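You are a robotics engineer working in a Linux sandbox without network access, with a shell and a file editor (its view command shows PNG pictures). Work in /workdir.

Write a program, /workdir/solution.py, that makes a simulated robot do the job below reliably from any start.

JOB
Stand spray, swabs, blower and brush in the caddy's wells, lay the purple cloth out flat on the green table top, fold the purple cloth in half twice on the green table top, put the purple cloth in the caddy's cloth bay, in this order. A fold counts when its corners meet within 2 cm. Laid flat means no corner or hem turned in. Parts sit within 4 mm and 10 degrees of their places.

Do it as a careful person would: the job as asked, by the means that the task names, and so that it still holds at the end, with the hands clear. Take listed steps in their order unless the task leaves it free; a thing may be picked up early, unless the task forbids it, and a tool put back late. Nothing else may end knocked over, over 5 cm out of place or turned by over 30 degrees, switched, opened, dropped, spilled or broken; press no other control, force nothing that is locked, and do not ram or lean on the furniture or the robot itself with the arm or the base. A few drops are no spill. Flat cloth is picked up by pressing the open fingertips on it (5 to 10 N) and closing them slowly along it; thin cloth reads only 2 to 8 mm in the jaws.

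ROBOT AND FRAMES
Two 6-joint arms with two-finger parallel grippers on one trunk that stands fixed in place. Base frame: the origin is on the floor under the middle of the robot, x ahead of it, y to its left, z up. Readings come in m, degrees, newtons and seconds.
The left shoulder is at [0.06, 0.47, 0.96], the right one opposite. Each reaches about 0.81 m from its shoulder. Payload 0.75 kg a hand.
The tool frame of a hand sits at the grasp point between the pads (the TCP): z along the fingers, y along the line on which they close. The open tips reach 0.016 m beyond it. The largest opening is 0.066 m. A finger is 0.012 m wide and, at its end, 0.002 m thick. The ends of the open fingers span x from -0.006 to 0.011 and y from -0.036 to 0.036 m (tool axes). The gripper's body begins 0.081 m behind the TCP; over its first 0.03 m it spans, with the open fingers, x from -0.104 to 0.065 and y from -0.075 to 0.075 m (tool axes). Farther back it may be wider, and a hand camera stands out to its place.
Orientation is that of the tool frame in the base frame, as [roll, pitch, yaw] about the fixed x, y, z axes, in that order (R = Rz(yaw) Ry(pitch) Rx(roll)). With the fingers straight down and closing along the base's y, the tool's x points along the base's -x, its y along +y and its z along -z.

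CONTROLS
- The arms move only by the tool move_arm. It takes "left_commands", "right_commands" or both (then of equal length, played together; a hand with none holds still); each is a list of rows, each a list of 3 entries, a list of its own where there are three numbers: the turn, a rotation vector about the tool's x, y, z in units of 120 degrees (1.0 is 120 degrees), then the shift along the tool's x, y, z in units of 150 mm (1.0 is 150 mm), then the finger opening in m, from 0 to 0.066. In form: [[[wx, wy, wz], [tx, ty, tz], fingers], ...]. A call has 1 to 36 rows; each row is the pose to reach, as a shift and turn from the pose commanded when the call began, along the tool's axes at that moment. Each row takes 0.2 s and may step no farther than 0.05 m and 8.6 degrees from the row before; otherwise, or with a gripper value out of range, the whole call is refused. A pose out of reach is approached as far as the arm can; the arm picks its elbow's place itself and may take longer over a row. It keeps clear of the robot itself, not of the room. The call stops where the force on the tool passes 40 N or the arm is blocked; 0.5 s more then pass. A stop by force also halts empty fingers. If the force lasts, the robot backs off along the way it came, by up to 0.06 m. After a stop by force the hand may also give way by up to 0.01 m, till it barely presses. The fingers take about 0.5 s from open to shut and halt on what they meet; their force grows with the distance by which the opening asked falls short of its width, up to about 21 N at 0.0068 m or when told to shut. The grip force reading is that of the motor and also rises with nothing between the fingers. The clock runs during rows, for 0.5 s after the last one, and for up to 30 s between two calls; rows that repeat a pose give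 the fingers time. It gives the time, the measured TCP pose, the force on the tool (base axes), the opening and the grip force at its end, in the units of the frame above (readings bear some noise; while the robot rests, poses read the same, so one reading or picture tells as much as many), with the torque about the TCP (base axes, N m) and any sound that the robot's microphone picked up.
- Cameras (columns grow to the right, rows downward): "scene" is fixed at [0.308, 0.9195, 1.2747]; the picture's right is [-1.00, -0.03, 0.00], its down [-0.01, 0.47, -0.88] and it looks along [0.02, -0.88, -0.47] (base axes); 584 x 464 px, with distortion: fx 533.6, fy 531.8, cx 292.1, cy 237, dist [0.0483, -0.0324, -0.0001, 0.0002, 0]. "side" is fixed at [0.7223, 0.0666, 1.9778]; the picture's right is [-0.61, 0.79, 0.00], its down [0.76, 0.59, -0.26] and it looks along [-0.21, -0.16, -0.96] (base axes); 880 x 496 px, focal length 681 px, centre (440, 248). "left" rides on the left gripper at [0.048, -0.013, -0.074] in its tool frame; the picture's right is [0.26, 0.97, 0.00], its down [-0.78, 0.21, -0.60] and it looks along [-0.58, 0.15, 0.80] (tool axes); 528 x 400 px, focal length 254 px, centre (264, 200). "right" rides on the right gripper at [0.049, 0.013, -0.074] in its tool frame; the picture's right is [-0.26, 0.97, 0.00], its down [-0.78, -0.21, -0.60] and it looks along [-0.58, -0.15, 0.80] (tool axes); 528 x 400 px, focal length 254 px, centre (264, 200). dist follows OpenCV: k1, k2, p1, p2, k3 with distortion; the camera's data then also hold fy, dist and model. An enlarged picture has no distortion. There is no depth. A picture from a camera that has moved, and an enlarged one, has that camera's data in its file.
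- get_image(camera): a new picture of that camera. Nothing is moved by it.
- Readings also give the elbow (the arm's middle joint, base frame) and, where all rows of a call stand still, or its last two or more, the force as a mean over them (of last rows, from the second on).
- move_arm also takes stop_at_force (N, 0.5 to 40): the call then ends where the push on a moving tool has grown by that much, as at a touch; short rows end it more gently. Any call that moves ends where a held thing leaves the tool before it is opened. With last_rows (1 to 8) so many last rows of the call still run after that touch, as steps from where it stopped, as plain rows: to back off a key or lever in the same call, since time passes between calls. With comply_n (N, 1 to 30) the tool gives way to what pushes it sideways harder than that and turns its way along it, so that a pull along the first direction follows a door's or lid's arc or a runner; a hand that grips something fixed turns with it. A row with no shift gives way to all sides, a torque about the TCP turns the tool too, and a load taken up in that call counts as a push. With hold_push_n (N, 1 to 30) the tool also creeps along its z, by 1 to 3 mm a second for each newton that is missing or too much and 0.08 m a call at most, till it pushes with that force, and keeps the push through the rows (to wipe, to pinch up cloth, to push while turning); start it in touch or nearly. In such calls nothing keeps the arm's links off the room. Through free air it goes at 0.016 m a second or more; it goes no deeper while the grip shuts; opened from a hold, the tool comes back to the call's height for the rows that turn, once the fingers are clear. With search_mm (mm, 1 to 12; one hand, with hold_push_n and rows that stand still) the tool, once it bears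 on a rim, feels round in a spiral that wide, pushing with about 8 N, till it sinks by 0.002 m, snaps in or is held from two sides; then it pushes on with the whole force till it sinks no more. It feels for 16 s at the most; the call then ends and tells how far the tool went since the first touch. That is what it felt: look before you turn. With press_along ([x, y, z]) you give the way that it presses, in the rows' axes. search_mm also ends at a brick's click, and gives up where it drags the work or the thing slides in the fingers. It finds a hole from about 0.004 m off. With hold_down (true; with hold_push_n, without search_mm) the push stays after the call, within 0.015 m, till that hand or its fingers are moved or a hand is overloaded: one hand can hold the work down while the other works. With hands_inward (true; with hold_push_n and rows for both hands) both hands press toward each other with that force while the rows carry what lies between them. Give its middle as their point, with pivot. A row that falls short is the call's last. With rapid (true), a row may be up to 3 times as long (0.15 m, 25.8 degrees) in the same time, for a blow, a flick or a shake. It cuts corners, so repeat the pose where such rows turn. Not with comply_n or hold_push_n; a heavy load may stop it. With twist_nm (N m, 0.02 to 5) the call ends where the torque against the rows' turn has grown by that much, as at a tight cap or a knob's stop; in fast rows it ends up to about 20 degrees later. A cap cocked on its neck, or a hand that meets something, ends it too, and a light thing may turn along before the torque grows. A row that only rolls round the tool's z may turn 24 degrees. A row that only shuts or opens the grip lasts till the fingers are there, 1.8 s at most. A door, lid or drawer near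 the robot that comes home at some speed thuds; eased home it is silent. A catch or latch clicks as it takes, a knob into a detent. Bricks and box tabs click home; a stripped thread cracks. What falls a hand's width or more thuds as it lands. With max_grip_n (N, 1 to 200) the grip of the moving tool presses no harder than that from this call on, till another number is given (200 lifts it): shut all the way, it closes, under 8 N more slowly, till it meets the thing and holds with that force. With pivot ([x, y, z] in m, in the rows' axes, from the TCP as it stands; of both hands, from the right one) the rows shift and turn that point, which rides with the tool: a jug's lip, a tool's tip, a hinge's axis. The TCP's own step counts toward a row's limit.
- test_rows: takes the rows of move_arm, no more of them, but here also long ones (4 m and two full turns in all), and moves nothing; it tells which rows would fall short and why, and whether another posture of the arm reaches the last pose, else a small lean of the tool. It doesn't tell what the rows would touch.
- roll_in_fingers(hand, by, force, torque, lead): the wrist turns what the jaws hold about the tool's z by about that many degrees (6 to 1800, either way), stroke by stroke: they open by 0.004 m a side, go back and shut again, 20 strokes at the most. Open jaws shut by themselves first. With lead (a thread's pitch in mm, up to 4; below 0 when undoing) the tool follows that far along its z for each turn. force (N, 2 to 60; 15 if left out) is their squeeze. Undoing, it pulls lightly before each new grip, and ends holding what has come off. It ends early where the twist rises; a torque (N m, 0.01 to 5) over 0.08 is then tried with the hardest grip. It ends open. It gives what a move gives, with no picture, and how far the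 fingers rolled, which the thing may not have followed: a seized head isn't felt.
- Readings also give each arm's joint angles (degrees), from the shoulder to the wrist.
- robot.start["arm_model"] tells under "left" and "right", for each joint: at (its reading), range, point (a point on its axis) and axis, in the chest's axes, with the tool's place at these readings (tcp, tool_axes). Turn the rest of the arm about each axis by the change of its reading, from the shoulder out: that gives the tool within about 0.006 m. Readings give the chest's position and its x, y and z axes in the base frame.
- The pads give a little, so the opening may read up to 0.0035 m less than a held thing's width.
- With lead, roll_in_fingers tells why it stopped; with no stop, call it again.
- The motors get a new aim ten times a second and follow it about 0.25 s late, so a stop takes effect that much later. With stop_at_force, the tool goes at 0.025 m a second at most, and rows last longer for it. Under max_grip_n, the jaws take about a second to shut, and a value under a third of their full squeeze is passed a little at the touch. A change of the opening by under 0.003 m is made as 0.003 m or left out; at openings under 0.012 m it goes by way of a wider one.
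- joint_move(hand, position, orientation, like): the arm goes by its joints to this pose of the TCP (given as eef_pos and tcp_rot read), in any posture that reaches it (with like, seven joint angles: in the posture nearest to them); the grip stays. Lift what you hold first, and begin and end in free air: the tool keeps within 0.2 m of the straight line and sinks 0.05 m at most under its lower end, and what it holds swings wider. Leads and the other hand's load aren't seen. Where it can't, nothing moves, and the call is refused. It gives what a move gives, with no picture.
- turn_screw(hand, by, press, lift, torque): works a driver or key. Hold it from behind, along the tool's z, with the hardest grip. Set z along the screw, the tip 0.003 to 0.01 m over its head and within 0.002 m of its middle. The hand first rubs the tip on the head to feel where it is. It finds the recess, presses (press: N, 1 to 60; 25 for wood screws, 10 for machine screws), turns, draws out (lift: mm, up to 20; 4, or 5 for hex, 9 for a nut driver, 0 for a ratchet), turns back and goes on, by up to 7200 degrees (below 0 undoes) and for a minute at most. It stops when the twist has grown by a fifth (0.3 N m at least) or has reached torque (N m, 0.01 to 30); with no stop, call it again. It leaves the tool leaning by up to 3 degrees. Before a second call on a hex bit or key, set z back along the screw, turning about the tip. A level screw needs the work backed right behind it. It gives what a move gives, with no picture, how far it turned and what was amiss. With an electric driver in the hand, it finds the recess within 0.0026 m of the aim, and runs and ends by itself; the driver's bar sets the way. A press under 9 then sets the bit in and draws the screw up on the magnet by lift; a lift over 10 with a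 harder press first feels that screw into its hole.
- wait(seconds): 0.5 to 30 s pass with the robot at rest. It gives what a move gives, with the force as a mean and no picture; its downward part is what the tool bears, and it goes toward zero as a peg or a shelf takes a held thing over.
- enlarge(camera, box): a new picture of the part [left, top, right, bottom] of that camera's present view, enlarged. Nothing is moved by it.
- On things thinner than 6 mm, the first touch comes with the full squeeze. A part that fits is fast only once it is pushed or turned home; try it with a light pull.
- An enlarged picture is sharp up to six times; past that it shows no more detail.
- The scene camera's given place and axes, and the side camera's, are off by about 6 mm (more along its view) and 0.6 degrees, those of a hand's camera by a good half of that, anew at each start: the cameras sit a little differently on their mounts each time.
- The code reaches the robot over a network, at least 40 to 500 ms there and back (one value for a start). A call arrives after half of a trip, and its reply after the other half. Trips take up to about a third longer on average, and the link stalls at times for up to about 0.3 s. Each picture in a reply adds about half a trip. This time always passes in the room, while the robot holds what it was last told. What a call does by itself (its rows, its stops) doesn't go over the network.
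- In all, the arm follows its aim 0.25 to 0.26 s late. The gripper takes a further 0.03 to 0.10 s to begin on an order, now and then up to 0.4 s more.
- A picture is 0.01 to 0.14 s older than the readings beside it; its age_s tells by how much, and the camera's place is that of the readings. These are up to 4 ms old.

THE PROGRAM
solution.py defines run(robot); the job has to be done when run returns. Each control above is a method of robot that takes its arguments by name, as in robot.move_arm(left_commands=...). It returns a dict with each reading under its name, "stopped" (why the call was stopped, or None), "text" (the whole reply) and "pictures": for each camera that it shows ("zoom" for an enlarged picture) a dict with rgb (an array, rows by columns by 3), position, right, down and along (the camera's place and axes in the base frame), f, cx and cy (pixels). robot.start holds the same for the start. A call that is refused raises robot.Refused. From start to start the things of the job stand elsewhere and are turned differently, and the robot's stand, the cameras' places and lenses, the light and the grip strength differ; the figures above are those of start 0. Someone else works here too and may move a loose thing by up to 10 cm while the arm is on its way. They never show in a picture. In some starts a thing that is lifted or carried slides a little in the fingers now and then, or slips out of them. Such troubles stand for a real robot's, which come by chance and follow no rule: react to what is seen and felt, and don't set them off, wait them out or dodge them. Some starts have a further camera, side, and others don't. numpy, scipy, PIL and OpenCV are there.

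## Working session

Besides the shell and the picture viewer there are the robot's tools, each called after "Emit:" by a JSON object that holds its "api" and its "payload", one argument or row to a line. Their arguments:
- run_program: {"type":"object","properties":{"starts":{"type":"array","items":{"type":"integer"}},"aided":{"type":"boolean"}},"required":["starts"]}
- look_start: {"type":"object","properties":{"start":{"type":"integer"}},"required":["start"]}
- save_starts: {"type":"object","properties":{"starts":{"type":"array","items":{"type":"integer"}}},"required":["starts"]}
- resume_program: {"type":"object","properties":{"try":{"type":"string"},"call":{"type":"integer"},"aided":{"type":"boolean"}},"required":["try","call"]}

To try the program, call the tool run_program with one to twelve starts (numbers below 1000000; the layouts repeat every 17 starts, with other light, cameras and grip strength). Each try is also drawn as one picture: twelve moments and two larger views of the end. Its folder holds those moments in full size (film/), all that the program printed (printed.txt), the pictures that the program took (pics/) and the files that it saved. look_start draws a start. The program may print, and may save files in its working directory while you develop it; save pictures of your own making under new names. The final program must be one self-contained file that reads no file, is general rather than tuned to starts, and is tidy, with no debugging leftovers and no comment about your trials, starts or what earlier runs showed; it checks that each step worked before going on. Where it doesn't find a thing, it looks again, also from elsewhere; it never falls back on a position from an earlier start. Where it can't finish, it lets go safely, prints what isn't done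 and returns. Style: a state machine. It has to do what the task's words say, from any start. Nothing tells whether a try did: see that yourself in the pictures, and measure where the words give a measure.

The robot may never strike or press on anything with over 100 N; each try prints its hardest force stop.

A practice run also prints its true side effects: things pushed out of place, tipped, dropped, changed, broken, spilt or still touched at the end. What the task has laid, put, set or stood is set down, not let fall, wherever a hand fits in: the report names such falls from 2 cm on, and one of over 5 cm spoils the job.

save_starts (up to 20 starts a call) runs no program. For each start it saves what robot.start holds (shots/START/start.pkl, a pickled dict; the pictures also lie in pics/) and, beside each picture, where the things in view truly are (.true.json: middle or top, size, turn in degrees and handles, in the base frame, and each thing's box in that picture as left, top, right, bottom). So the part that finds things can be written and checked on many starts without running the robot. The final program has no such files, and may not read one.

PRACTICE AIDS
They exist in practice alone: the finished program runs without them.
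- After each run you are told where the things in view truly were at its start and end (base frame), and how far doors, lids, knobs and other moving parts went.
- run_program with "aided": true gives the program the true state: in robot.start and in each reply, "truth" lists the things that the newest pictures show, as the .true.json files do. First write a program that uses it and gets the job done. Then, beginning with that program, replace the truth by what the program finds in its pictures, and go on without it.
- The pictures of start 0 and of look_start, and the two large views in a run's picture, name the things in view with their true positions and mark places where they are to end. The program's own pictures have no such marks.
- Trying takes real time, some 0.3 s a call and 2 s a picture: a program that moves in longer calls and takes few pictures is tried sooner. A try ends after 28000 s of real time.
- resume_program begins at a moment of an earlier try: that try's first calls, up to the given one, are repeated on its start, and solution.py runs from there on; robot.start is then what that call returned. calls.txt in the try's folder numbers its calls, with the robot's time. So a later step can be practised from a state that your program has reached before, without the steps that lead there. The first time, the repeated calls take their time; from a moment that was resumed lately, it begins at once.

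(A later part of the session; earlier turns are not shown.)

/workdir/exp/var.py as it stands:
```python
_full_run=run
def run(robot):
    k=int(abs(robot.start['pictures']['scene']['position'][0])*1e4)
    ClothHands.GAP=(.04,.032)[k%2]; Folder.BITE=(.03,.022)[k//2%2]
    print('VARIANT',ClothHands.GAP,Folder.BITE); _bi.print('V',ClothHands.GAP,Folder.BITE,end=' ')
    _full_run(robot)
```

```bash
cd /workdir && wc -l src/*.py exp/full.py exp/var.py && cp -r src /tmp/src_ctx17 && cat src/a_core.py
```

```text
   440 src/a_core.py
   230 src/b_caddy.py
   276 src/b_things.py
   193 src/c_survey.py
   360 src/d_stock.py
   128 src/dev.py
   249 src/e_clothsight.py
   390 src/f_cloth.py
   244 src/g_spread.py
   163 src/h_fold.py
   197 src/z_job.py
    23 exp/full.py
     6 exp/var.py
  2899 total
"""Stands four things in a caddy's wells, then spreads a cloth, folds it twice and puts it in the caddy's bay.

The hands' cameras do the seeing. Pictures of the caddy first tell how far off the arms' readings are;
after that, places are in the base frame, in metres and degrees. The class Job is the state machine.
"""
import collections
import contextlib
import copy
import functools
import itertools
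import re

import cv2
import numpy as np
from scipy import ndimage
from scipy.optimize import least_squares, minimize
from scipy.spatial.transform import Rotation

UP = np.array([0.0, 0.0, 1.0])
FINGERS_DOWN = np.diag([-1.0, 1.0, -1.0])
OPEN = 0.066
TIP = np.array([0.003, 0.0, 0.016])     # midway between the fingertips, tool frame
HANDS = ("left", "right")


class Trouble(Exception):
    """A step did not work."""


class GiveUp(Exception):
    """The job cannot be finished."""


# ------------------------------------------------------------------ geometry

def unit(v):
    v = np.asarray(v, float)
    return v / max(np.linalg.norm(v), 1e-12)


def norm(v):
    return float(np.linalg.norm(v))


def at(xy, z):
    return np.array([xy[0], xy[1], z], float)


def heading(v):
    return float(np.degrees(np.arctan2(v[1], v[0])))


def direction(degrees):
    return np.array([np.cos(np.radians(degrees)), np.sin(np.radians(degrees))])


def wrap(degrees, period=360.0):
    return (degrees + period / 2) % period - period / 2


def turn(rotvec):
    return cv2.Rodrigues(np.asarray(rotvec, float).reshape(3))[0]


def rotvec_of(matrix):
    return Rotation.from_matrix(matrix).as_rotvec()


def swing(a, b):
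    """The least turn that takes direction a to direction b."""
    return turn(unit(np.cross(a, b)) * np.arccos(np.clip(unit(a) @ unit(b), -1, 1)))


def spin(degrees):
    return turn(UP * np.radians(degrees))


def hand_axes(yaw, lean=0.0, toward=None):
    """Fingers down, the camera facing `yaw`; then the fingers lean by `lean` toward a heading."""
    way = direction(yaw if toward is None else toward)
    return turn(np.radians(lean) * np.array([way[1], -way[0], 0.0])) @ spin(yaw) @ FINGERS_DOWN


def lean_and_yaw(axes):
    """Splits a hand's orientation into its lean (a level rotation vector) and its yaw."""
    lean = unit(np.cross(-UP, axes[:, 2])) * np.arccos(np.clip(-axes[2, 2], -1, 1))
    return lean, heading((turn(-lean) @ axes @ FINGERS_DOWN)[:, 0])


def steeper(axes, most):
    """The axes, leaning by no more than so many degrees."""
    lean, yaw = lean_and_yaw(axes)
    return turn(unit(lean) * min(norm(lean), np.radians(most))) @ hand_axes(yaw)


class Pose:
    def __init__(self, p, R):
        self.p, self.R = np.array(p, float), np.array(R, float)

    def __matmul__(self, other):
        return Pose(self.p + self.R @ other.p, self.R @ other.R)

    def inverse(self):
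        return Pose(-self.R.T @ self.p, self.R.T)

    def point(self, local):
        return self.p + np.asarray(local) @ self.R.T

    def local(self, point):
        return (np.asarray(point) - self.p) @ self.R

    def shifted(self, by):
        return Pose(self.p + by, self.R)

    @property
    def tip(self):
        return self.point(TIP)


def tip_pose(tip, axes):
    return Pose(np.asarray(tip) - axes @ TIP, axes)


class View:
    """A picture with the pose of the camera that took it."""

    def __init__(self, picture):
        self.rgb = np.asarray(picture["rgb"])
        u, _, v = np.linalg.svd(np.array([picture[k] for k in ("right", "down", "along")], float).T)
        self.pose = Pose(picture["position"], u @ v)
        self.f = float(picture["f"])
        self.centre = np.array([picture["cx"], picture["cy"]]) - 0.5
        self.hidden = np.zeros(self.rgb.shape[:2], bool)
        self.paints = None

    def placed(self, pose):
        other = copy.copy(self)
        other.pose = pose
        return other

    def nudged(self, x):
        return self.placed(Pose(self.pose.p + x[:3], turn(x[3:6]) @ self.pose.R))

    def project(self, points):
        d = self.pose.local(points)
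        return self.centre + self.f * d[..., :2] / np.maximum(d[..., 2:], 1e-3)

    def rays(self, pixels):
        d = (np.asarray(pixels, float) - self.centre) / self.f
        return np.concatenate([d, np.ones(d.shape[:-1] + (1,))], -1) @ self.pose.R.T

    def on_plane(self, pixels, z):
        d = self.rays(pixels)
        return self.pose.p + d * (z - self.pose.p[2]) / np.minimum(d[..., 2:], -1e-3)

    def sample(self, image, points, outside=0.0):
        q = np.clip(self.project(points), -1e4, 1e4).astype(np.float32)
        return cv2.remap(np.asarray(image, np.float32), q[..., 0], q[..., 1], cv2.INTER_LINEAR,
                         borderValue=outside)


def shares(rgb, blur=0.8):
    """The red, green and blue share of every pixel, and its brightness."""
    f = cv2.GaussianBlur(rgb.astype(np.float32), (0, 0), blur)
    total = f.sum(2) + 9
    return (f[..., 0] + 3) / total, (f[..., 1] + 3) / total, (f[..., 2] + 3) / total, f.max(2)


def is_green(rgb):
    r, g, b, _ = shares(rgb)
    return (g - r > 0.035) & (g - b > 0.015)


def is_yellow(rgb):
    r, g, b, _ = shares(rgb)
    return (r - b > 0.16) & (g > 0.6 * r) & (r > g) & (g - b > 0.1)


class Probes:
    """Short lines in a picture, across the points of a model's outline."""

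    def __init__(self, view, points, tangents, inward, reach):
        self.q = view.project(points)
        self.t = view.project(points + 1e-4 * tangents) - self.q
        self.t /= np.maximum(np.linalg.norm(self.t, axis=1, keepdims=True), 1e-9)
        n = np.c_[-self.t[:, 1], self.t[:, 0]]
        self.normals = n * np.sign(((view.project(points + 1e-4 * inward) - self.q) * n).sum(1))[:, None]
        self.s = np.arange(-reach - 2, reach + 2.01, 0.5)
        self.free = self.read(np.float32(view.hidden), 0, 1).max(1) == 0

    def read(self, image, aside=0, outside=0, way=cv2.INTER_LINEAR):
        where = (self.q + aside * self.t)[:, None] + self.s[:, None] * self.normals[:, None]
        where = np.clip(where, -1e4, 1e4).astype(np.float32)
        return cv2.remap(image, where[..., 0], where[..., 1], way, borderValue=outside)

    def slope(self, image):
        """How the image rises inward along each line, per pixel."""
        profile = sum(self.read(image, aside) for aside in (-1, 0, 1)) / 3
        return 2 * ndimage.gaussian_filter1d(profile, 1.4, axis=1, order=1)

    def edges(self, strength, least, weight=1.0):
        """Which lines have a peak of strength, and the pixels of these peaks."""
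        k, i = np.arange(len(self.q)), np.clip(3 + (strength * weight)[:, 3:-3].argmax(1), 4, len(self.s) - 5)
        a, b, c = strength[k, i - 1], strength[k, i], strength[k, i + 1]
        offset = self.s[i] + 0.5 * np.clip(0.5 * (a - c) / np.minimum(a - 2 * b + c, -1e-6), -1, 1)
        return self.free & (b > least) & (b >= a) & (b >= c), self.q + offset[:, None] * self.normals


# ------------------------------------------------------------------ the arms

class Arm:
    """Kinematics of one arm, with the errors of its joints and of its camera's mount."""

    LENGTH, HAND = 0.601, 0.2
    # one sigma of: six joint offsets, the give of four joints under weight, camera shift and turn
    SPREAD = np.r_[[0.025] * 6, 0.003, 0.005, 0.012, 0.012, [0.004] * 3, [0.006] * 3]

    def __init__(self, name, start):
        model = start["arm_model"][name]
        self.name = name
        self.moving = [i for i, (low, high) in enumerate(model["range"]) if high > low]
        chest = Pose(start["chest position"], np.eye(3))
        self.axes = np.array([unit(model["axis"][i]) for i in self.moving])
        self.points = chest.point([model["point"][i] for i in self.moving])
        self.rest = np.radians(model["at"])[self.moving]
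        self.limits = np.radians(model["range"])[self.moving]
        u, _, v = np.linalg.svd(np.array(model["tool_axes"]).T)
        self.tool = Pose(chest.point(model["tcp"]), u @ v)
        self.shoulder = self.points[1]
        self.errors = np.zeros(len(self.SPREAD))
        self.note(start)
        self.aim = self.read
        self.pressed = False    # after pressing, the command lies some way beyond the aim
        self.opening = OPEN
        self.mount = self.read.inverse() @ View(start["pictures"][name]).pose

    def note(self, reply):
        self.q = np.radians(reply[self.name + "_joint angles"])[self.moving]
        self.read = Pose(reply[self.name + "_eef_pos"],
                         Rotation.from_euler("xyz", reply[self.name + "_tcp_rot"], degrees=True).as_matrix())
        self.width = reply[self.name + "_gripper_width"]
        self.squeeze = reply[self.name + "_finger_force"]
        self.force = np.array(reply[self.name + "_ft_force"])
        self.torque = reply[self.name + "_ft_torque"] - np.cross(self.read.R @ TIP, self.force)    # about the fingertips

    def chain(self, q):
        """The joints' axes and points and the tool's pose at these angles."""
        R, t, axes, points = np.eye(3), np.zeros(3), [], []
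        for axis, point, angle in zip(self.axes, self.points, q - self.rest):
            axes.append(R @ axis)
            points.append(R @ point + t)
            step = turn(axis * angle)
            t, R = t + R @ (point - step @ point), R @ step
        return np.array(axes), np.array(points), Pose(t, R) @ self.tool

    def weight_torques(self, q):
        axes, points, tool = self.chain(q)
        masses = [(0.8, (points[1] + points[2]) / 2, 1), (0.7, (points[2] + points[4]) / 2, 2),
                  (0.8, tool.point([0, 0, -0.12]), 4)]
        return np.array([sum(-9.81 * m * ((c[1] - p[1]) * a[0] - (c[0] - p[0]) * a[1])
                             for m, c, last in masses if j <= last)
                         for j, (a, p) in enumerate(zip(axes, points)) if 1 <= j <= 4])

    def joint_errors(self, q, errors):
        return errors[:6] + np.r_[0, errors[6:10] * self.weight_torques(q), 0]

    def correction(self, q, errors=None):
        """The motion that takes the tool from where it is read to where it is."""
        errors = self.errors if errors is None else errors
        return self.chain(q + self.joint_errors(q, errors))[2] @ self.chain(q)[2].inverse()

    def camera(self, q, read_camera, errors=None):
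        errors = self.errors if errors is None else errors
        return self.correction(q, errors) @ read_camera @ Pose(errors[10:13], turn(errors[13:16]))

    @property
    def pose(self):
        return self.correction(self.q) @ self.read

    def bearing(self, point):
        return heading(np.asarray(point)[:2] - self.shoulder[:2])

    def solve(self, pose, seed=None):
        """The joint readings at which the tool truly has this pose, or None."""
        if seed is None:
            q = self.rest.copy()
            q[0] += np.radians(wrap(self.bearing(pose.p) - self.bearing(self.tool.p))) * self.axes[0, 2]
            yaw = wrap(lean_and_yaw(pose.R)[1] - self.bearing(pose.p))
            q[5] = np.radians(yaw) * np.sign(self.axes[5, 2])
        else:
            q = seed + self.joint_errors(seed, self.errors)
        for _ in range(40):
            axes, points, tool = self.chain(q)
            miss = np.r_[pose.p - tool.p, 0.2 * rotvec_of(pose.R @ tool.R.T)]
            if norm(miss) < 2e-5:
                return q - self.joint_errors(q, self.errors)
            jacobian = np.c_[np.cross(axes, tool.p - points), 0.2 * axes].T
            step = np.linalg.solve(jacobian.T @ jacobian + 2e-5 * np.eye(6), jacobian.T @ miss)
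            q = q + step * min(1.0, 0.4 / norm(step))
        return None

    def spans(self, pose):
        return norm(pose.point([0, 0, -self.HAND]) - self.shoulder) <= self.LENGTH

    def posture(self, pose, margin):
        """The joint readings for a pose if they keep so many degrees from their stops, else None."""
        q = self.solve(pose) if self.spans(pose) else None
        slack = np.radians(margin)
        return q if q is not None and np.all((q > self.limits[:, 0] + slack) & (q < self.limits[:, 1] - slack)) else None

    def between(self, a, b, share):
        """The pose part of the way from a to b; the wrist never turns through its stops."""
        (lean_a, yaw_a), (lean_b, yaw_b) = lean_and_yaw(a.R), lean_and_yaw(b.R)
        yaw_a = self.bearing(a.p) + wrap(yaw_a - self.bearing(a.p))
        yaw_b = self.bearing(b.p) + wrap(yaw_b - self.bearing(b.p))
        R = turn(lean_a + share * (lean_b - lean_a)) @ spin(yaw_a + share * (yaw_b - yaw_a)) @ FINGERS_DOWN
        return self.drawn_in(tip_pose(a.tip + share * (b.tip - a.tip), R))

    def drawn_in(self, pose):
        """The pose, or the nearest one at the same height that the arm is long enough for."""
        wrist = pose.point([0, 0, -self.HAND]) - self.shoulder
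        spare = np.sqrt(max(self.LENGTH ** 2 - wrist[2] ** 2, 0.01)) - norm(wrist[:2])
        return pose.shifted(at(min(spare, 0) * unit(wrist[:2]), 0))

    def steps_needed(self, a, b, step, degrees):
        marks = [self.between(a, b, s).R for s in np.linspace(0, 1, 5)]
        angle = 4 * max(np.degrees(norm(rotvec_of(m.T @ n))) for m, n in zip(marks, marks[1:]))
        return int(np.ceil(max(norm(b.p - a.p) / step, angle / degrees, 1e-6)))


class Rig:
    """Moves the hands and takes pictures, in true coordinates."""

    def __init__(self, robot):
        self.robot, self.start = robot, robot.start
        self.arms = {name: Arm(name, robot.start) for name in HANDS}
        self.reply = robot.start

    def note(self, reply):
        self.reply = reply
        for arm in self.arms.values():
            arm.note(reply)
        return reply

    def send(self, rows, **options):
        """One call. rows: for each hand a list of (pose as read, finger opening). Returns why it stopped, if it did."""
        commands = {}
        for name, line in rows.items():
            aim = self.arms[name].aim
            commands[name + "_commands"] = [
                [(np.degrees(rotvec_of(aim.R.T @ pose.R)) / 120).tolist(), (aim.local(pose.p) / 0.15).tolist(),
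                 float(np.clip(opening, 0, OPEN))] for pose, opening in line]
        try:
            reply = self.note(self.robot.move_arm(**commands, **options))
        except self.robot.Refused as refusal:
            raise Trouble(f"a move was refused ({refusal})")
        stopped = reply["stopped"]
        for name, line in rows.items():
            arm = self.arms[name]
            arm.aim, arm.opening = line[-1]
            arm.pressed |= "hold_push_n" in options
            if not stopped and not arm.pressed and norm(arm.read.p - arm.aim.p) > 0.045:
                stopped = f"the {name} hand fell short"
                DEV.show("   !! short", arm.read.p, arm.aim.p, reply["text"][:300])  # DEV
        for name in rows if stopped else ():
            self.arms[name].aim = self.arms[name].read
        return stopped

    def follow(self, paths, step=0.04, openings=None, rest=0, **options):
        """Takes the hands through their waypoints together. Returns why it stopped, if it did."""
        pace = 3 if options.get("rapid") else 1
        here = {name: self.aimed(name) for name in paths}
        seeds = {name: self.arms[name].q for name in paths}
        marks = [{name: self.arms[name].aim for name in paths}]
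        for leg in zip(*paths.values()):
            goals = dict(zip(paths, leg))
            count = max(self.arms[n].steps_needed(here[n], goals[n], step, 7.5 * pace) for n in paths)
            for i in range(1, count + 1):
                for name in paths:
                    arm = self.arms[name]
                    seeds[name] = arm.solve(arm.between(here[name], goals[name], i / count), seeds[name])
                    if seeds[name] is None or abs(seeds[name][5]) > arm.limits[5, 1]:
                        raise Trouble(f"the {name} hand's way leads out of its reach")
                poses = {name: self.arms[name].chain(seeds[name])[2] for name in paths}
                marks += self.short_steps(marks[-1], poses, pace)
            here = goals
        marks = marks[1:] + marks[-1:] * rest
        for first in range(0, len(marks), 36):
            stopped = self.send({name: [(mark[name], (openings or {}).get(name, self.arms[name].opening))
                                        for mark in marks[first:first + 36]] for name in paths}, **options)
            if stopped:
                return stopped
        for arm in map(self.arms.get, paths):
            if arm.pressed:
                arm.aim, arm.pressed = arm.read, False
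        return None

    @staticmethod
    def short_steps(a, b, pace):
        """Rows from the poses a to the poses b, none longer than a row may be."""
        turns = {name: rotvec_of(b[name].R @ a[name].R.T) for name in a}
        count = 1 + int(max(max(norm(b[n].p - a[n].p) / 0.049, norm(turns[n]) / 0.148) for n in a) / pace)
        return [{name: Pose(a[name].p + share * (b[name].p - a[name].p), turn(share * turns[name]) @ a[name].R)
                 for name in a} for share in np.arange(1, count + 1) / count]

    def aimed(self, name):
        arm = self.arms[name]
        return arm.correction(arm.q) @ arm.aim

    def go(self, name, *poses, opening=None, **options):
        return self.follow({name: poses}, openings=None if opening is None else {name: opening}, **options)

    def settle(self, name, pose, within=0.002, tries=3):
        """Corrects the hand until it rests at the pose."""
        arm = self.arms[name]
        for _ in range(tries):
            if norm(arm.pose.tip - pose.tip) < within and norm(rotvec_of(arm.pose.R.T @ pose.R)) < 0.012:
                break
            arm.aim = arm.read
            self.go(name, pose)

    def set_fingers(self, openings, rows=1, **options):
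        """Moves only the fingers, evenly over so many rows."""
        lines = {}
        for name, opening in openings.items():
            arm = self.arms[name]
            lines[name] = [(arm.aim, w) for w in np.linspace(arm.opening, opening, rows + 1)[1:]]
        return self.send(lines, **options)

    def look(self, camera, box=None):
        if box is None:
            view = View(self.robot.get_image(camera=camera)["pictures"][camera])
        else:
            view = View(self.robot.enlarge(camera=camera, box=[int(v) for v in box])["pictures"]["zoom"])
        if camera in self.arms:
            arm = self.arms[camera]
            view.arm, view.q, view.read, view.width = arm, arm.q, view.pose, arm.width
            view.pose = arm.camera(arm.q, view.read)
            view.hand = view.pose @ (arm.mount @ Pose(arm.errors[10:13], turn(arm.errors[13:16]))).inverse()
        return view
```

```bash
cd /workdir && cat src/f_cloth.py
```

```text
# ------------------------------------------------------------------ handling the cloth

class ClothHands:
    """What the hands can do with cloth: look at it, pinch, drag, smooth and carry it."""

    GAP = 0.04      # the opening with which cloth is pinched
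    PUSH = 8        # how hard the fingertips press on it
    LEANS = (0, 10, -10, 20, -20, 30, -30, 37, -35, 43)
    WAYS = np.array([unit(at(direction(a), z)) for a in range(0, 360, 15) for z in (-0.7, 0.0, 0.7)])

    def __init__(self, site):
        self.site, self.rig, self.arms = site, site.rig, site.arms
        self.seen = None        # the cloth's footprint at the last scan
        self.middle = None      # where it should be now

    # ---- looking

    def overhead(self, hand, target, aside, height):
        """A pose from which the hand's camera looks down on the target between the open fingers."""
        arm = self.arms[hand]
        line = arm.mount.R @ unit([0, 0.2, 1])
        for h, ahead in itertools.product(np.arange(height, 0.2, -0.04), (0, 0.04, 0.08)):
            eye = at(target + aside * h + (ahead, 0), TABLE_Z + h)
            for yaw in (150, 120, 90, -90, -120, -150, 0):
                R = hand_axes(arm.bearing(eye) + yaw)
                R = swing(R @ line, at(target, TABLE_Z) - eye) @ R
                pose = Pose(eye - R @ arm.mount.p, R)
                if self.site.allows(hand, pose):
                    return pose
        return None

    def locate(self, hand):
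        """A rough footprint from one picture: from over the cloth's last place, else from anywhere."""
        table = self.site.table
        centre = (table.low + table.high) / 2
        places = [centre + (0, dy) for dy in (-0.14, -0.32, 0.05, 0.25)]
        for place in places if self.middle is None else [self.middle] + places:
            for _ in range(3):
                pose = self.overhead(hand, place, np.array([-0.35, 0.0]), 0.5)
                if pose is None:
                    break
                self.site.travel(hand, pose, opening=OPEN)
                rough = Footprint([self.site.look(hand)], place, 0.42, cell=0.003)
                if not rough.found:
                    break
                if norm(rough.middle - place) < 0.07:
                    return rough
                place = rough.middle
        raise Trouble("the cloth is not to be seen")

    def look_down(self, hand, target, aside, rim):
        """An enlarged picture of a rim of points from over a target, as a list that is empty if there is none."""
        pose = self.overhead(hand, target, aside, np.clip(2.2 * np.linalg.norm(rim - target, axis=1).max(), 0.36, 0.5))
        if pose is None:
            return []
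        self.site.travel(hand, pose)
        return [self.site.look(hand, np.c_[rim, np.full(len(rim), CLOTH_Z)])]

    def scan(self, flat=False, hand="right", z=CLOTH_Z):
        """The cloth's footprint, from three sides; and from more if a part of it stayed hidden."""
        self.site.use(hand)
        cloth = self.locate(hand)
        rim = cloth.rim(0.025)
        views = [self.site.look(hand, np.c_[rim, np.full(len(rim), CLOTH_Z)])]
        for side in (300, 60):
            views += self.look_down(hand, cloth.middle, 0.27 * direction(side) - (0.06, 0), rim)
        for more in (0.03, 0.05, None):
            area = cloth.middle, np.linalg.norm(rim - cloth.middle, axis=1).max() + 0.02
            cloth = Footprint(views, *area, z=z)
            if not cloth.found:
                raise Trouble("the cloth is not to be seen")
            if len(cloth.unseen) < 6 or more is None:
                break
            rim = cloth.rim(more)
            views += self.look_down(hand, (cloth.middle + 2 * cloth.unseen[len(cloth.unseen) // 2]) / 3, np.array([-0.2, 0]), rim)
        if flat or cloth.area > 0.6 * CLOTH_SIDE ** 2:
            cloth = Footprint(cloth.registered_views(), *area, z=z)
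        DEV.scanned(self.site, cloth, views)  # DEV
        self.seen, self.middle = cloth, cloth.middle
        return cloth

    def make_sure(self, hand):
        """Checks that as much of the cloth's outline as the hand's camera shows is still where it was."""
        view = self.site.look(hand)
        rims = [np.c_[rim, np.full(len(rim), self.seen.z)] for rim in map(self.seen.rim, (-0.012, 0.014))]
        shown = np.min([view.sample(~view.hidden, rim[None]) for rim in rims], 0) > 0.99
        inner, outer = (view.sample(purpleness(view), rim[None]) > 0.5 for rim in rims)
        bare = view.sample(is_green(view.rgb), rims[0][None]) > 0.5
        wrong = (shown & (bare & ~inner | outer)).sum()
        DEV.show("      sure", hand, wrong, shown.sum())  # DEV
        if wrong > 4 + 0.3 * shown.sum():
            raise Trouble("the cloth has been moved")

    # ---- poses

    def clear(self, pose, opening):
        """Whether the hand keeps off the caddy and the things, and its body off the table."""
        skin = hand_skin(opening)
        points, body = pose.point(skin), skin[:, 2] < -0.05
        solids = [self.site.caddy, *self.site.things.values()]
        return (points[body, 2].min() > TABLE_Z + 0.012 and all(solid.gap(points[body]) > 0.008 for solid in solids)
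                and all(solid.gap(points) > 0.003 for solid in solids))

    def apart(self, *poses):
        """Whether the two hands, in these poses, keep off each other and off each other's forearm."""
        skins = [pose.point(hand_skin(self.GAP)) for pose in poses]
        if ((skins[1] @ self.WAYS.T).min(0) - (skins[0] @ self.WAYS.T).max(0)).max() < 0.012:
            return False
        for arm, pose, skin in zip(self.arms.values(), poses, skins[::-1]):
            q = arm.solve(pose)
            joints = arm.chain(arm.q if q is None else q)[1]
            if np.linalg.norm(np.linspace(joints[2], joints[4], 12)[:, None] - skin, axis=2).min() < 0.06:
                return False
        return True

    def can_press(self, hand, places, axes, gap=GAP):
        """Whether both fingertips can be pressed on the table at all of these places."""
        poses = [tip_pose(at(place, TABLE_Z + 0.005), axes) for place in places]
        return all(self.site.table.inset(pose.tip + np.outer((-gap, gap), axes[:, 1]) / 2).min() > 0.008
                   and self.clear(pose, gap)
                   and self.site.allows(hand, pose.shifted(-0.013 * UP), pose.shifted(0.04 * UP), opening=gap, margin=1.5)
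                   for pose in poses)

    def levels(self, hand, places, yaw, gap=GAP):
        """The axes of this yaw with which the hand can press on the places, the steepest first."""
        return (R for R in (hand_axes(yaw, lean) for lean in self.LEANS) if self.can_press(hand, places, R, gap))

    def level_like(self, hand, places, axes, gap=GAP):
        """The axes nearest to the given ones with which the hand can press on the places, or None."""
        yaw = lean_and_yaw(axes)[1]
        options = [hand_axes(yaw + by, lean) for by in (-24, -12, 0, 12, 24) for lean in self.LEANS]
        options.sort(key=lambda R: norm(R[:, 2] - axes[:, 2]) ** 2 + 3 * norm(R[:, 1] - axes[:, 1]) ** 2)
        return next((R for R in options if self.can_press(hand, places, R, gap)), None)

    def aloft(self, hand, tip, axes):
        """The pose with the shut fingers at a point, leaning from these axes and raised no more than is needed."""
        arm = self.arms[hand]
        way = at(direction(arm.bearing(tip) - 90), 0)
        leaning = [turn(np.radians(lean) * way) @ axes for lean in sorted(range(-32, 81, 4), key=abs)]
        leaning = [R for R in leaning if R[2, 2] < -0.15]
        poses = (tip_pose(tip + by * UP, R) for by in np.arange(0, 0.06, 0.006) for R in leaning)
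        pose = next((pose for pose in poses if arm.spans(pose) and self.clear(pose, 0.0)
                     and self.site.allows(hand, pose, opening=0.0, margin=1.5)), None)
        return pose or arm.drawn_in(tip_pose(tip + max(TABLE_Z + 0.12 - tip[2], 0) * UP, leaning[-1]))

    def both_aloft(self, tips, axes):
        way = at(direction(heading(tips[1] - tips[0]) - 90), 0)
        for tilt in np.radians(np.arange(0, 41, 5)):
            poses = [self.aloft(hand, tip, turn(side * tilt * way) @ R)
                     for hand, tip, R, side in zip(HANDS, tips, axes, (1, -1))]
            if self.apart(*poses):
                break
        return poses

    def pinches(self, hand, corner, yaws):
        """Ways to pinch a corner, given yaws with their costs, the best first: (cost, pose on the table)."""
        for cost, yaw in sorted(yaws):
            x, y = direction(yaw), direction(yaw + 90)
            place = corner.tip + sum(hem * (0.005 + (self.GAP / 2 + 0.002) * abs(y @ hem) + 0.007 * abs(x @ hem))
                                     for hem in corner.hems)
            for R in itertools.islice(self.levels(hand, [place], yaw), 4):
                yield cost + (1 - R[2, 2] ** 2) * 2, tip_pose(at(place, TABLE_Z), R)

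    # ---- one hand

    def giving(self, hand):
        """The way in which the arm gives when the table pushes its fingers up. Pressed against it, they do not slide."""
        reach = self.arms[hand].pose.tip - self.arms[hand].shoulder
        return unit(UP + at(unit(reach[:2]), 0) * min(1.25 * -reach[2] / norm(reach[:2]), 0.6))

    def bear(self, hand, rows, push):
        along = -self.giving(hand) @ self.arms[hand].aim.R
        return self.rig.send({hand: rows}, hold_push_n=push, press_along=along.tolist())

    def pressing(self, hand, rows, push):
        """Plays rows of (level shift and turn, opening) while the fingertips press on the table."""
        start = self.arms[hand].aim
        for _ in range(4):
            start = Pose(at(start.p, self.arms[hand].aim.p[2]), start.R)
            stopped = self.bear(hand, [(tip_pose(start.tip + at(move, 0), spin(sum(move[2:])) @ start.R), opening)
                                       for move, opening in rows], push)
            if not stopped:
                return
            # Cloth that shifts under the fingertips can end the call as a lost load would.
            row = re.search(r"row (\d+).*left the tool", stopped)
            if row is None:
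                break
            rows = rows[min(int(row[1]), len(rows)) - 1:]
        raise Trouble(f"the {hand} hand was stopped on the cloth ({stopped})")

    def approach(self, hand, pose, opening):
        """Brings the hand over a pose on the table."""
        if norm(self.rig.aimed(hand).tip - pose.tip - 0.05 * UP) > 0.003 or self.arms[hand].opening != opening:
            self.site.travel(hand, pose.shifted(0.05 * UP), opening=opening, height=TABLE_Z + 0.1)

    def touch(self, hand, pose, opening, push, within=0.004):
        """Comes down on a pose on the table, anew if it would miss it along the jaws, and presses."""
        arm = self.arms[hand]
        self.approach(hand, pose, opening)
        low = pose.shifted((0.003 + 0.008 * norm(pose.R[:2, 2])) * UP + 0.004 * self.giving(hand))
        arm.aim = arm.read
        self.site.move(hand, low, step=0.02)
        for _ in range(3):
            miss = low.tip - arm.pose.tip
            if abs(miss @ pose.R[:, 1]) < within and norm(miss) < max(within, 0.005):
                break
            aimed = self.rig.aimed(hand)
            again = tip_pose(aimed.tip + miss, low.R @ arm.pose.R.T @ aimed.R)
            self.site.move(hand, arm.drawn_in(again.shifted(0.035 * UP)), again, step=0.02)
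        self.pressing(hand, [((0, 0), opening)] * 6, push)

    def even_out(self, *hands):
        """Rocks tilted, pressing hands toward level until the torque tells that their higher fingertips bear too."""
        arms = {hand: self.arms[hand] for hand in hands}
        sides = {hand: np.sign(arm.pose.R[2, 1]) for hand, arm in arms.items()}
        axes = {hand: sides[hand] * unit(np.cross(UP, arm.pose.R[:, 1])) for hand, arm in arms.items()}
        torques = {hand: [] for hand in hands}
        for by in [0.012] + [0.005] * 20:
            self.rig.send({hand: [(tip_pose(arm.aim.tip, turn(by * axes[hand]) @ arm.aim.R), arm.opening)]
                           for hand, arm in arms.items()})
            for hand, arm in list(arms.items()):
                torques[hand].append(-arm.torque @ axes[hand])
                if torques[hand][-1] > np.median(torques[hand]) + 3.3 * arm.opening or sides[hand] * arm.pose.R[2, 1] < -0.015:
                    DEV.show("      level", hand, "%.4f" % arm.pose.R[2, 1], np.round(torques[hand], 2))  # DEV
                    del arms[hand]
            if not arms:
                break

    def rise(self, by, *hands):
        ways = {}
        for hand in hands:
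            arm = self.arms[hand]
            relieved = self.rig.aimed(hand).shifted((0.02 if arm.pressed else 0.0) * self.giving(hand))
            ways[hand] = [arm.drawn_in(relieved), arm.drawn_in(relieved.shifted(by * UP))]
        self.rig.follow(ways, 0.025)
        for arm in map(self.arms.get, hands):
            arm.aim = arm.read

    def hover(self, *hands):
        """Raises pressing hands until their fingertips are just clear of the cloth."""
        starts = {hand: self.arms[hand].pose.tip for hand in hands}
        for by in [0.012] + [0.004] * 8:
            low = [hand for hand in hands if self.arms[hand].pose.tip[2] < starts[hand][2] + 0.0015]
            if not low:
                break
            self.rig.follow({hand: [self.rig.aimed(hand).shifted(by * self.giving(hand))] for hand in low})

    def holds(self, hand):
        return self.arms[hand].opening == 0 and self.arms[hand].width > 0.0012

    def pinch(self, hand, pose, inward):
        """Pinches up the cloth at a pose on the table; if that fails, a little farther in."""
        for deeper in (0.0, 0.004, 0.012):
            self.touch(hand, pose.shifted(at(deeper * inward, 0)), self.GAP, self.PUSH)
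            self.pressing(hand, [((0, 0), opening) for opening in np.linspace(self.GAP, 0, 4)[1:]], self.PUSH)
            self.rise(0.02, hand)
            DEV.show("   pinch", hand, pose.tip[:2].round(3), "yaw %.0f lean %.0f" % (lean_and_yaw(pose.R)[1], np.degrees(norm(lean_and_yaw(pose.R)[0]))), self.arms[hand].width)  # DEV
            if self.holds(hand):
                return
        raise Trouble(f"the {hand} hand got no hold of the cloth")

    def unpinch(self, hand, outward):
        """Lets go while pressing, which spreads the pleat again. Only the outer jaw moves."""
        jaw = self.arms[hand].pose.R[:2, 1]
        away = jaw * np.sign(jaw @ outward) / 2 + 0.1 * outward
        self.pressing(hand, [((0, 0), 0.0)] * 6, 6)
        self.pressing(hand, [(away * w, w) for w in np.r_[np.linspace(0.014, self.GAP + 0.006, 4), self.GAP + 0.006]], 6)

    def release(self, *hands):
        """Opens shut fingers just a little, so that they push no cloth aside, and raises them."""
        shut = [hand for hand in hands if self.arms[hand].opening < 0.02]
        if shut:
            self.rig.set_fingers(dict.fromkeys(shut, 0.02), rows=2)
        self.rise(0.08, *hands)

    def pressable(self, places, yaws, gap, turning=0):
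        """A hand that can press on these places, turning on the way to the last, and its axes; or None."""
        for hand in HANDS[::-1]:
            for yaw in sorted(yaws, key=lambda yaw: abs(wrap(yaw + turning / 2 - self.arms[hand].bearing(places[0])))):
                for R in self.levels(hand, places[:1], yaw, gap):
                    if self.can_press(hand, places[-1:], spin(turning) @ R, gap):
                        return hand, R
        return None

    def slide(self, hand, by, turning=0):
        """Slides and turns the cloth on which the hand presses, and lifts the hand."""
        arm = self.arms[hand]
        goal = arm.pose.tip[:2] + by
        for angle in turning, 0:
            rest = goal - arm.pose.tip[:2]
            count = min(int(max(norm(rest) / 0.012, abs(angle) / 4)) + 1, 36)
            if norm(rest) > 0.004 or angle:
                self.pressing(hand, [(np.r_[rest, angle] * (i + 1) / count, arm.opening) for i in range(count)], 3)
        self.rise(0.04, hand)

    def drag(self, start, by, turning=0):
        """Presses on a spot of the cloth and slides it over the table, as far as one hand gets."""
        for share in (1, 0.7, 0.4):
            found = self.pressable([start, start + share * by], range(0, 360, 30), self.GAP, share * turning)
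            if found:
                self.site.use(found[0])
                self.touch(found[0], tip_pose(at(start, TABLE_Z), found[1]), self.GAP, 3, within=0.01)
                self.slide(found[0], share * by, share * turning)
                self.middle = self.middle + share * by
                return
        raise Trouble("no hand gets to that part of the cloth")

    def smooth(self, place, outward):
        """One fingertip pins the cloth at a place while the other sweeps outward just over it. Returns whether it could."""
        for way in heading(outward) + np.array([0, 20, -20, 40, -40]):
            out = direction(way)
            found = self.pressable([place + OPEN / 2 * out], (way + 90, way - 90), OPEN)
            if found and self.can_press(found[0], [place], found[1], 0.0):
                hand, R = found[0], turn(np.radians(3) * np.cross(at(out, 0), UP)) @ found[1]
                self.site.use(hand)
                self.touch(hand, tip_pose(at(place, TABLE_Z), R), 0.0, 4)
                self.pressing(hand, [(out * w / 2, w) for w in np.r_[np.linspace(0, OPEN, 9)[1:], OPEN]], 4)
                self.rise(0.04, hand)
                return True
        return False

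    # ---- both hands

    def together(self, pairs, step=0.03, **options):
        """Takes both hands, with the cloth, through pairs of poses."""
        stopped = self.rig.follow({hand: [pair[i] for pair in pairs] for i, hand in enumerate(HANDS)}, step, **options)
        if stopped or not all(map(self.holds, HANDS)):
            raise Trouble(f"the cloth was not carried to the end ({stopped or 'it slipped out'})")

    def make_way(self):
        """Takes the right hand to where it waits for the left one to take hold."""
        tip = at((self.site.table.low[0] + 0.13, self.site.caddy.pose.p[1] - 0.55), TABLE_Z + 0.25)
        self.site.travel("right", self.aloft("right", tip, hand_axes(0)))

    def part(self):
        """Takes the hands a little way from each other, and up."""
        away = at(unit((self.arms["left"].pose.tip - self.arms["right"].pose.tip)[:2]), 0)
        self.rig.follow({hand: [self.arms[hand].drawn_in(self.rig.aimed(hand).shifted(by * away + 0.02 * UP))]
                         for hand, by in zip(HANDS, (0.02, -0.07))}, 0.02)

    def narrow(self, width, rows, still):
        """Narrows both hands. Where `still` gives a way, they follow their jaws on that side, which stay in place."""
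        return self.rig.send({hand: [(arm.aim.shifted(at(still, 0) * (arm.opening - w) / 2), w)
                                     for w in np.linspace(arm.opening, width, rows + 1)[1:]]
                              for hand, arm in self.arms.items()})

    def gather(self, width, still):
        """Narrows both pressing hands to a width, and presses anew whenever that is cut short."""
        for _ in range(4):
            rows = round((max(arm.opening for arm in self.arms.values()) - width) / 0.007)
            if rows < 1 or not self.narrow(width, rows, still):
                return
            DEV.show("        cut short at", [a.width for a in self.arms.values()], [a.force for a in self.arms.values()])  # DEV
            for hand, arm in self.arms.items():
                self.pressing(hand, [((0, 0), max(arm.width, width))] * 6, self.PUSH)

    def pinch_ridge(self, poses, gap, within=0.002, still=(0, 0)):
        """Both hands pinch at once, which raises a straight ridge between them. They shut just clear of the table."""
        self.make_way()
        self.approach("left", poses[0], gap)
        self.make_sure("left")
        for hand, pose in zip(HANDS, poses):
            self.touch(hand, pose, gap, self.PUSH, within)
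            self.even_out(hand, pose.R[2, 1], self.PUSH)
        DEV.show("   ridge", *[(((a.pose.tip - p.tip) * 1e3).round(1), "yaw %.0f lean %.0f slope %.3f" % (lean_and_yaw(p.R)[1], np.degrees(norm(lean_and_yaw(p.R)[0])), a.pose.R[2, 1]), a.force) for a, p in zip(self.arms.values(), poses)])  # DEV
        for width in np.linspace(gap, 0.017, round((gap - 0.017) / 0.014) + 1)[1:]:
            self.gather(width, still)
        self.hover(*HANDS)
        for width in (0.011, 0.0):
            self.rig.set_fingers(dict.fromkeys(HANDS, width), rows=2 if width == 0 else 1)
        DEV.show("        ", *[(((a.pose.tip - p.tip) * 1e3).round(1), a.width, a.force) for a, p in zip(self.arms.values(), poses)]); DEV.snap("ridge")  # DEV
        self.rise(0.02, *HANDS)
        if not all(map(self.holds, HANDS)):
            raise Trouble("a hand got no hold of the cloth")

    def span(self):
        return norm(self.arms["left"].pose.tip - self.arms["right"].pose.tip)

    def stretch(self):
        """Draws the right hand away from the left until the cloth between them is taut. Returns their distance."""
        arm = self.arms["right"]
        for _ in range(7):
            was, away = self.span(), unit(arm.pose.tip - self.arms["left"].pose.tip)
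            self.rig.send({"right": [(arm.aim, 0.0)] * 14}, hold_push_n=2, press_along=(away @ arm.aim.R).tolist())
            if self.span() < was + 0.02:
                break
        DEV.show("   stretch %.3f %.3f" % (was, self.span()))  # DEV
        for arm in self.arms.values():
            arm.aim = arm.read
        return self.span()
```

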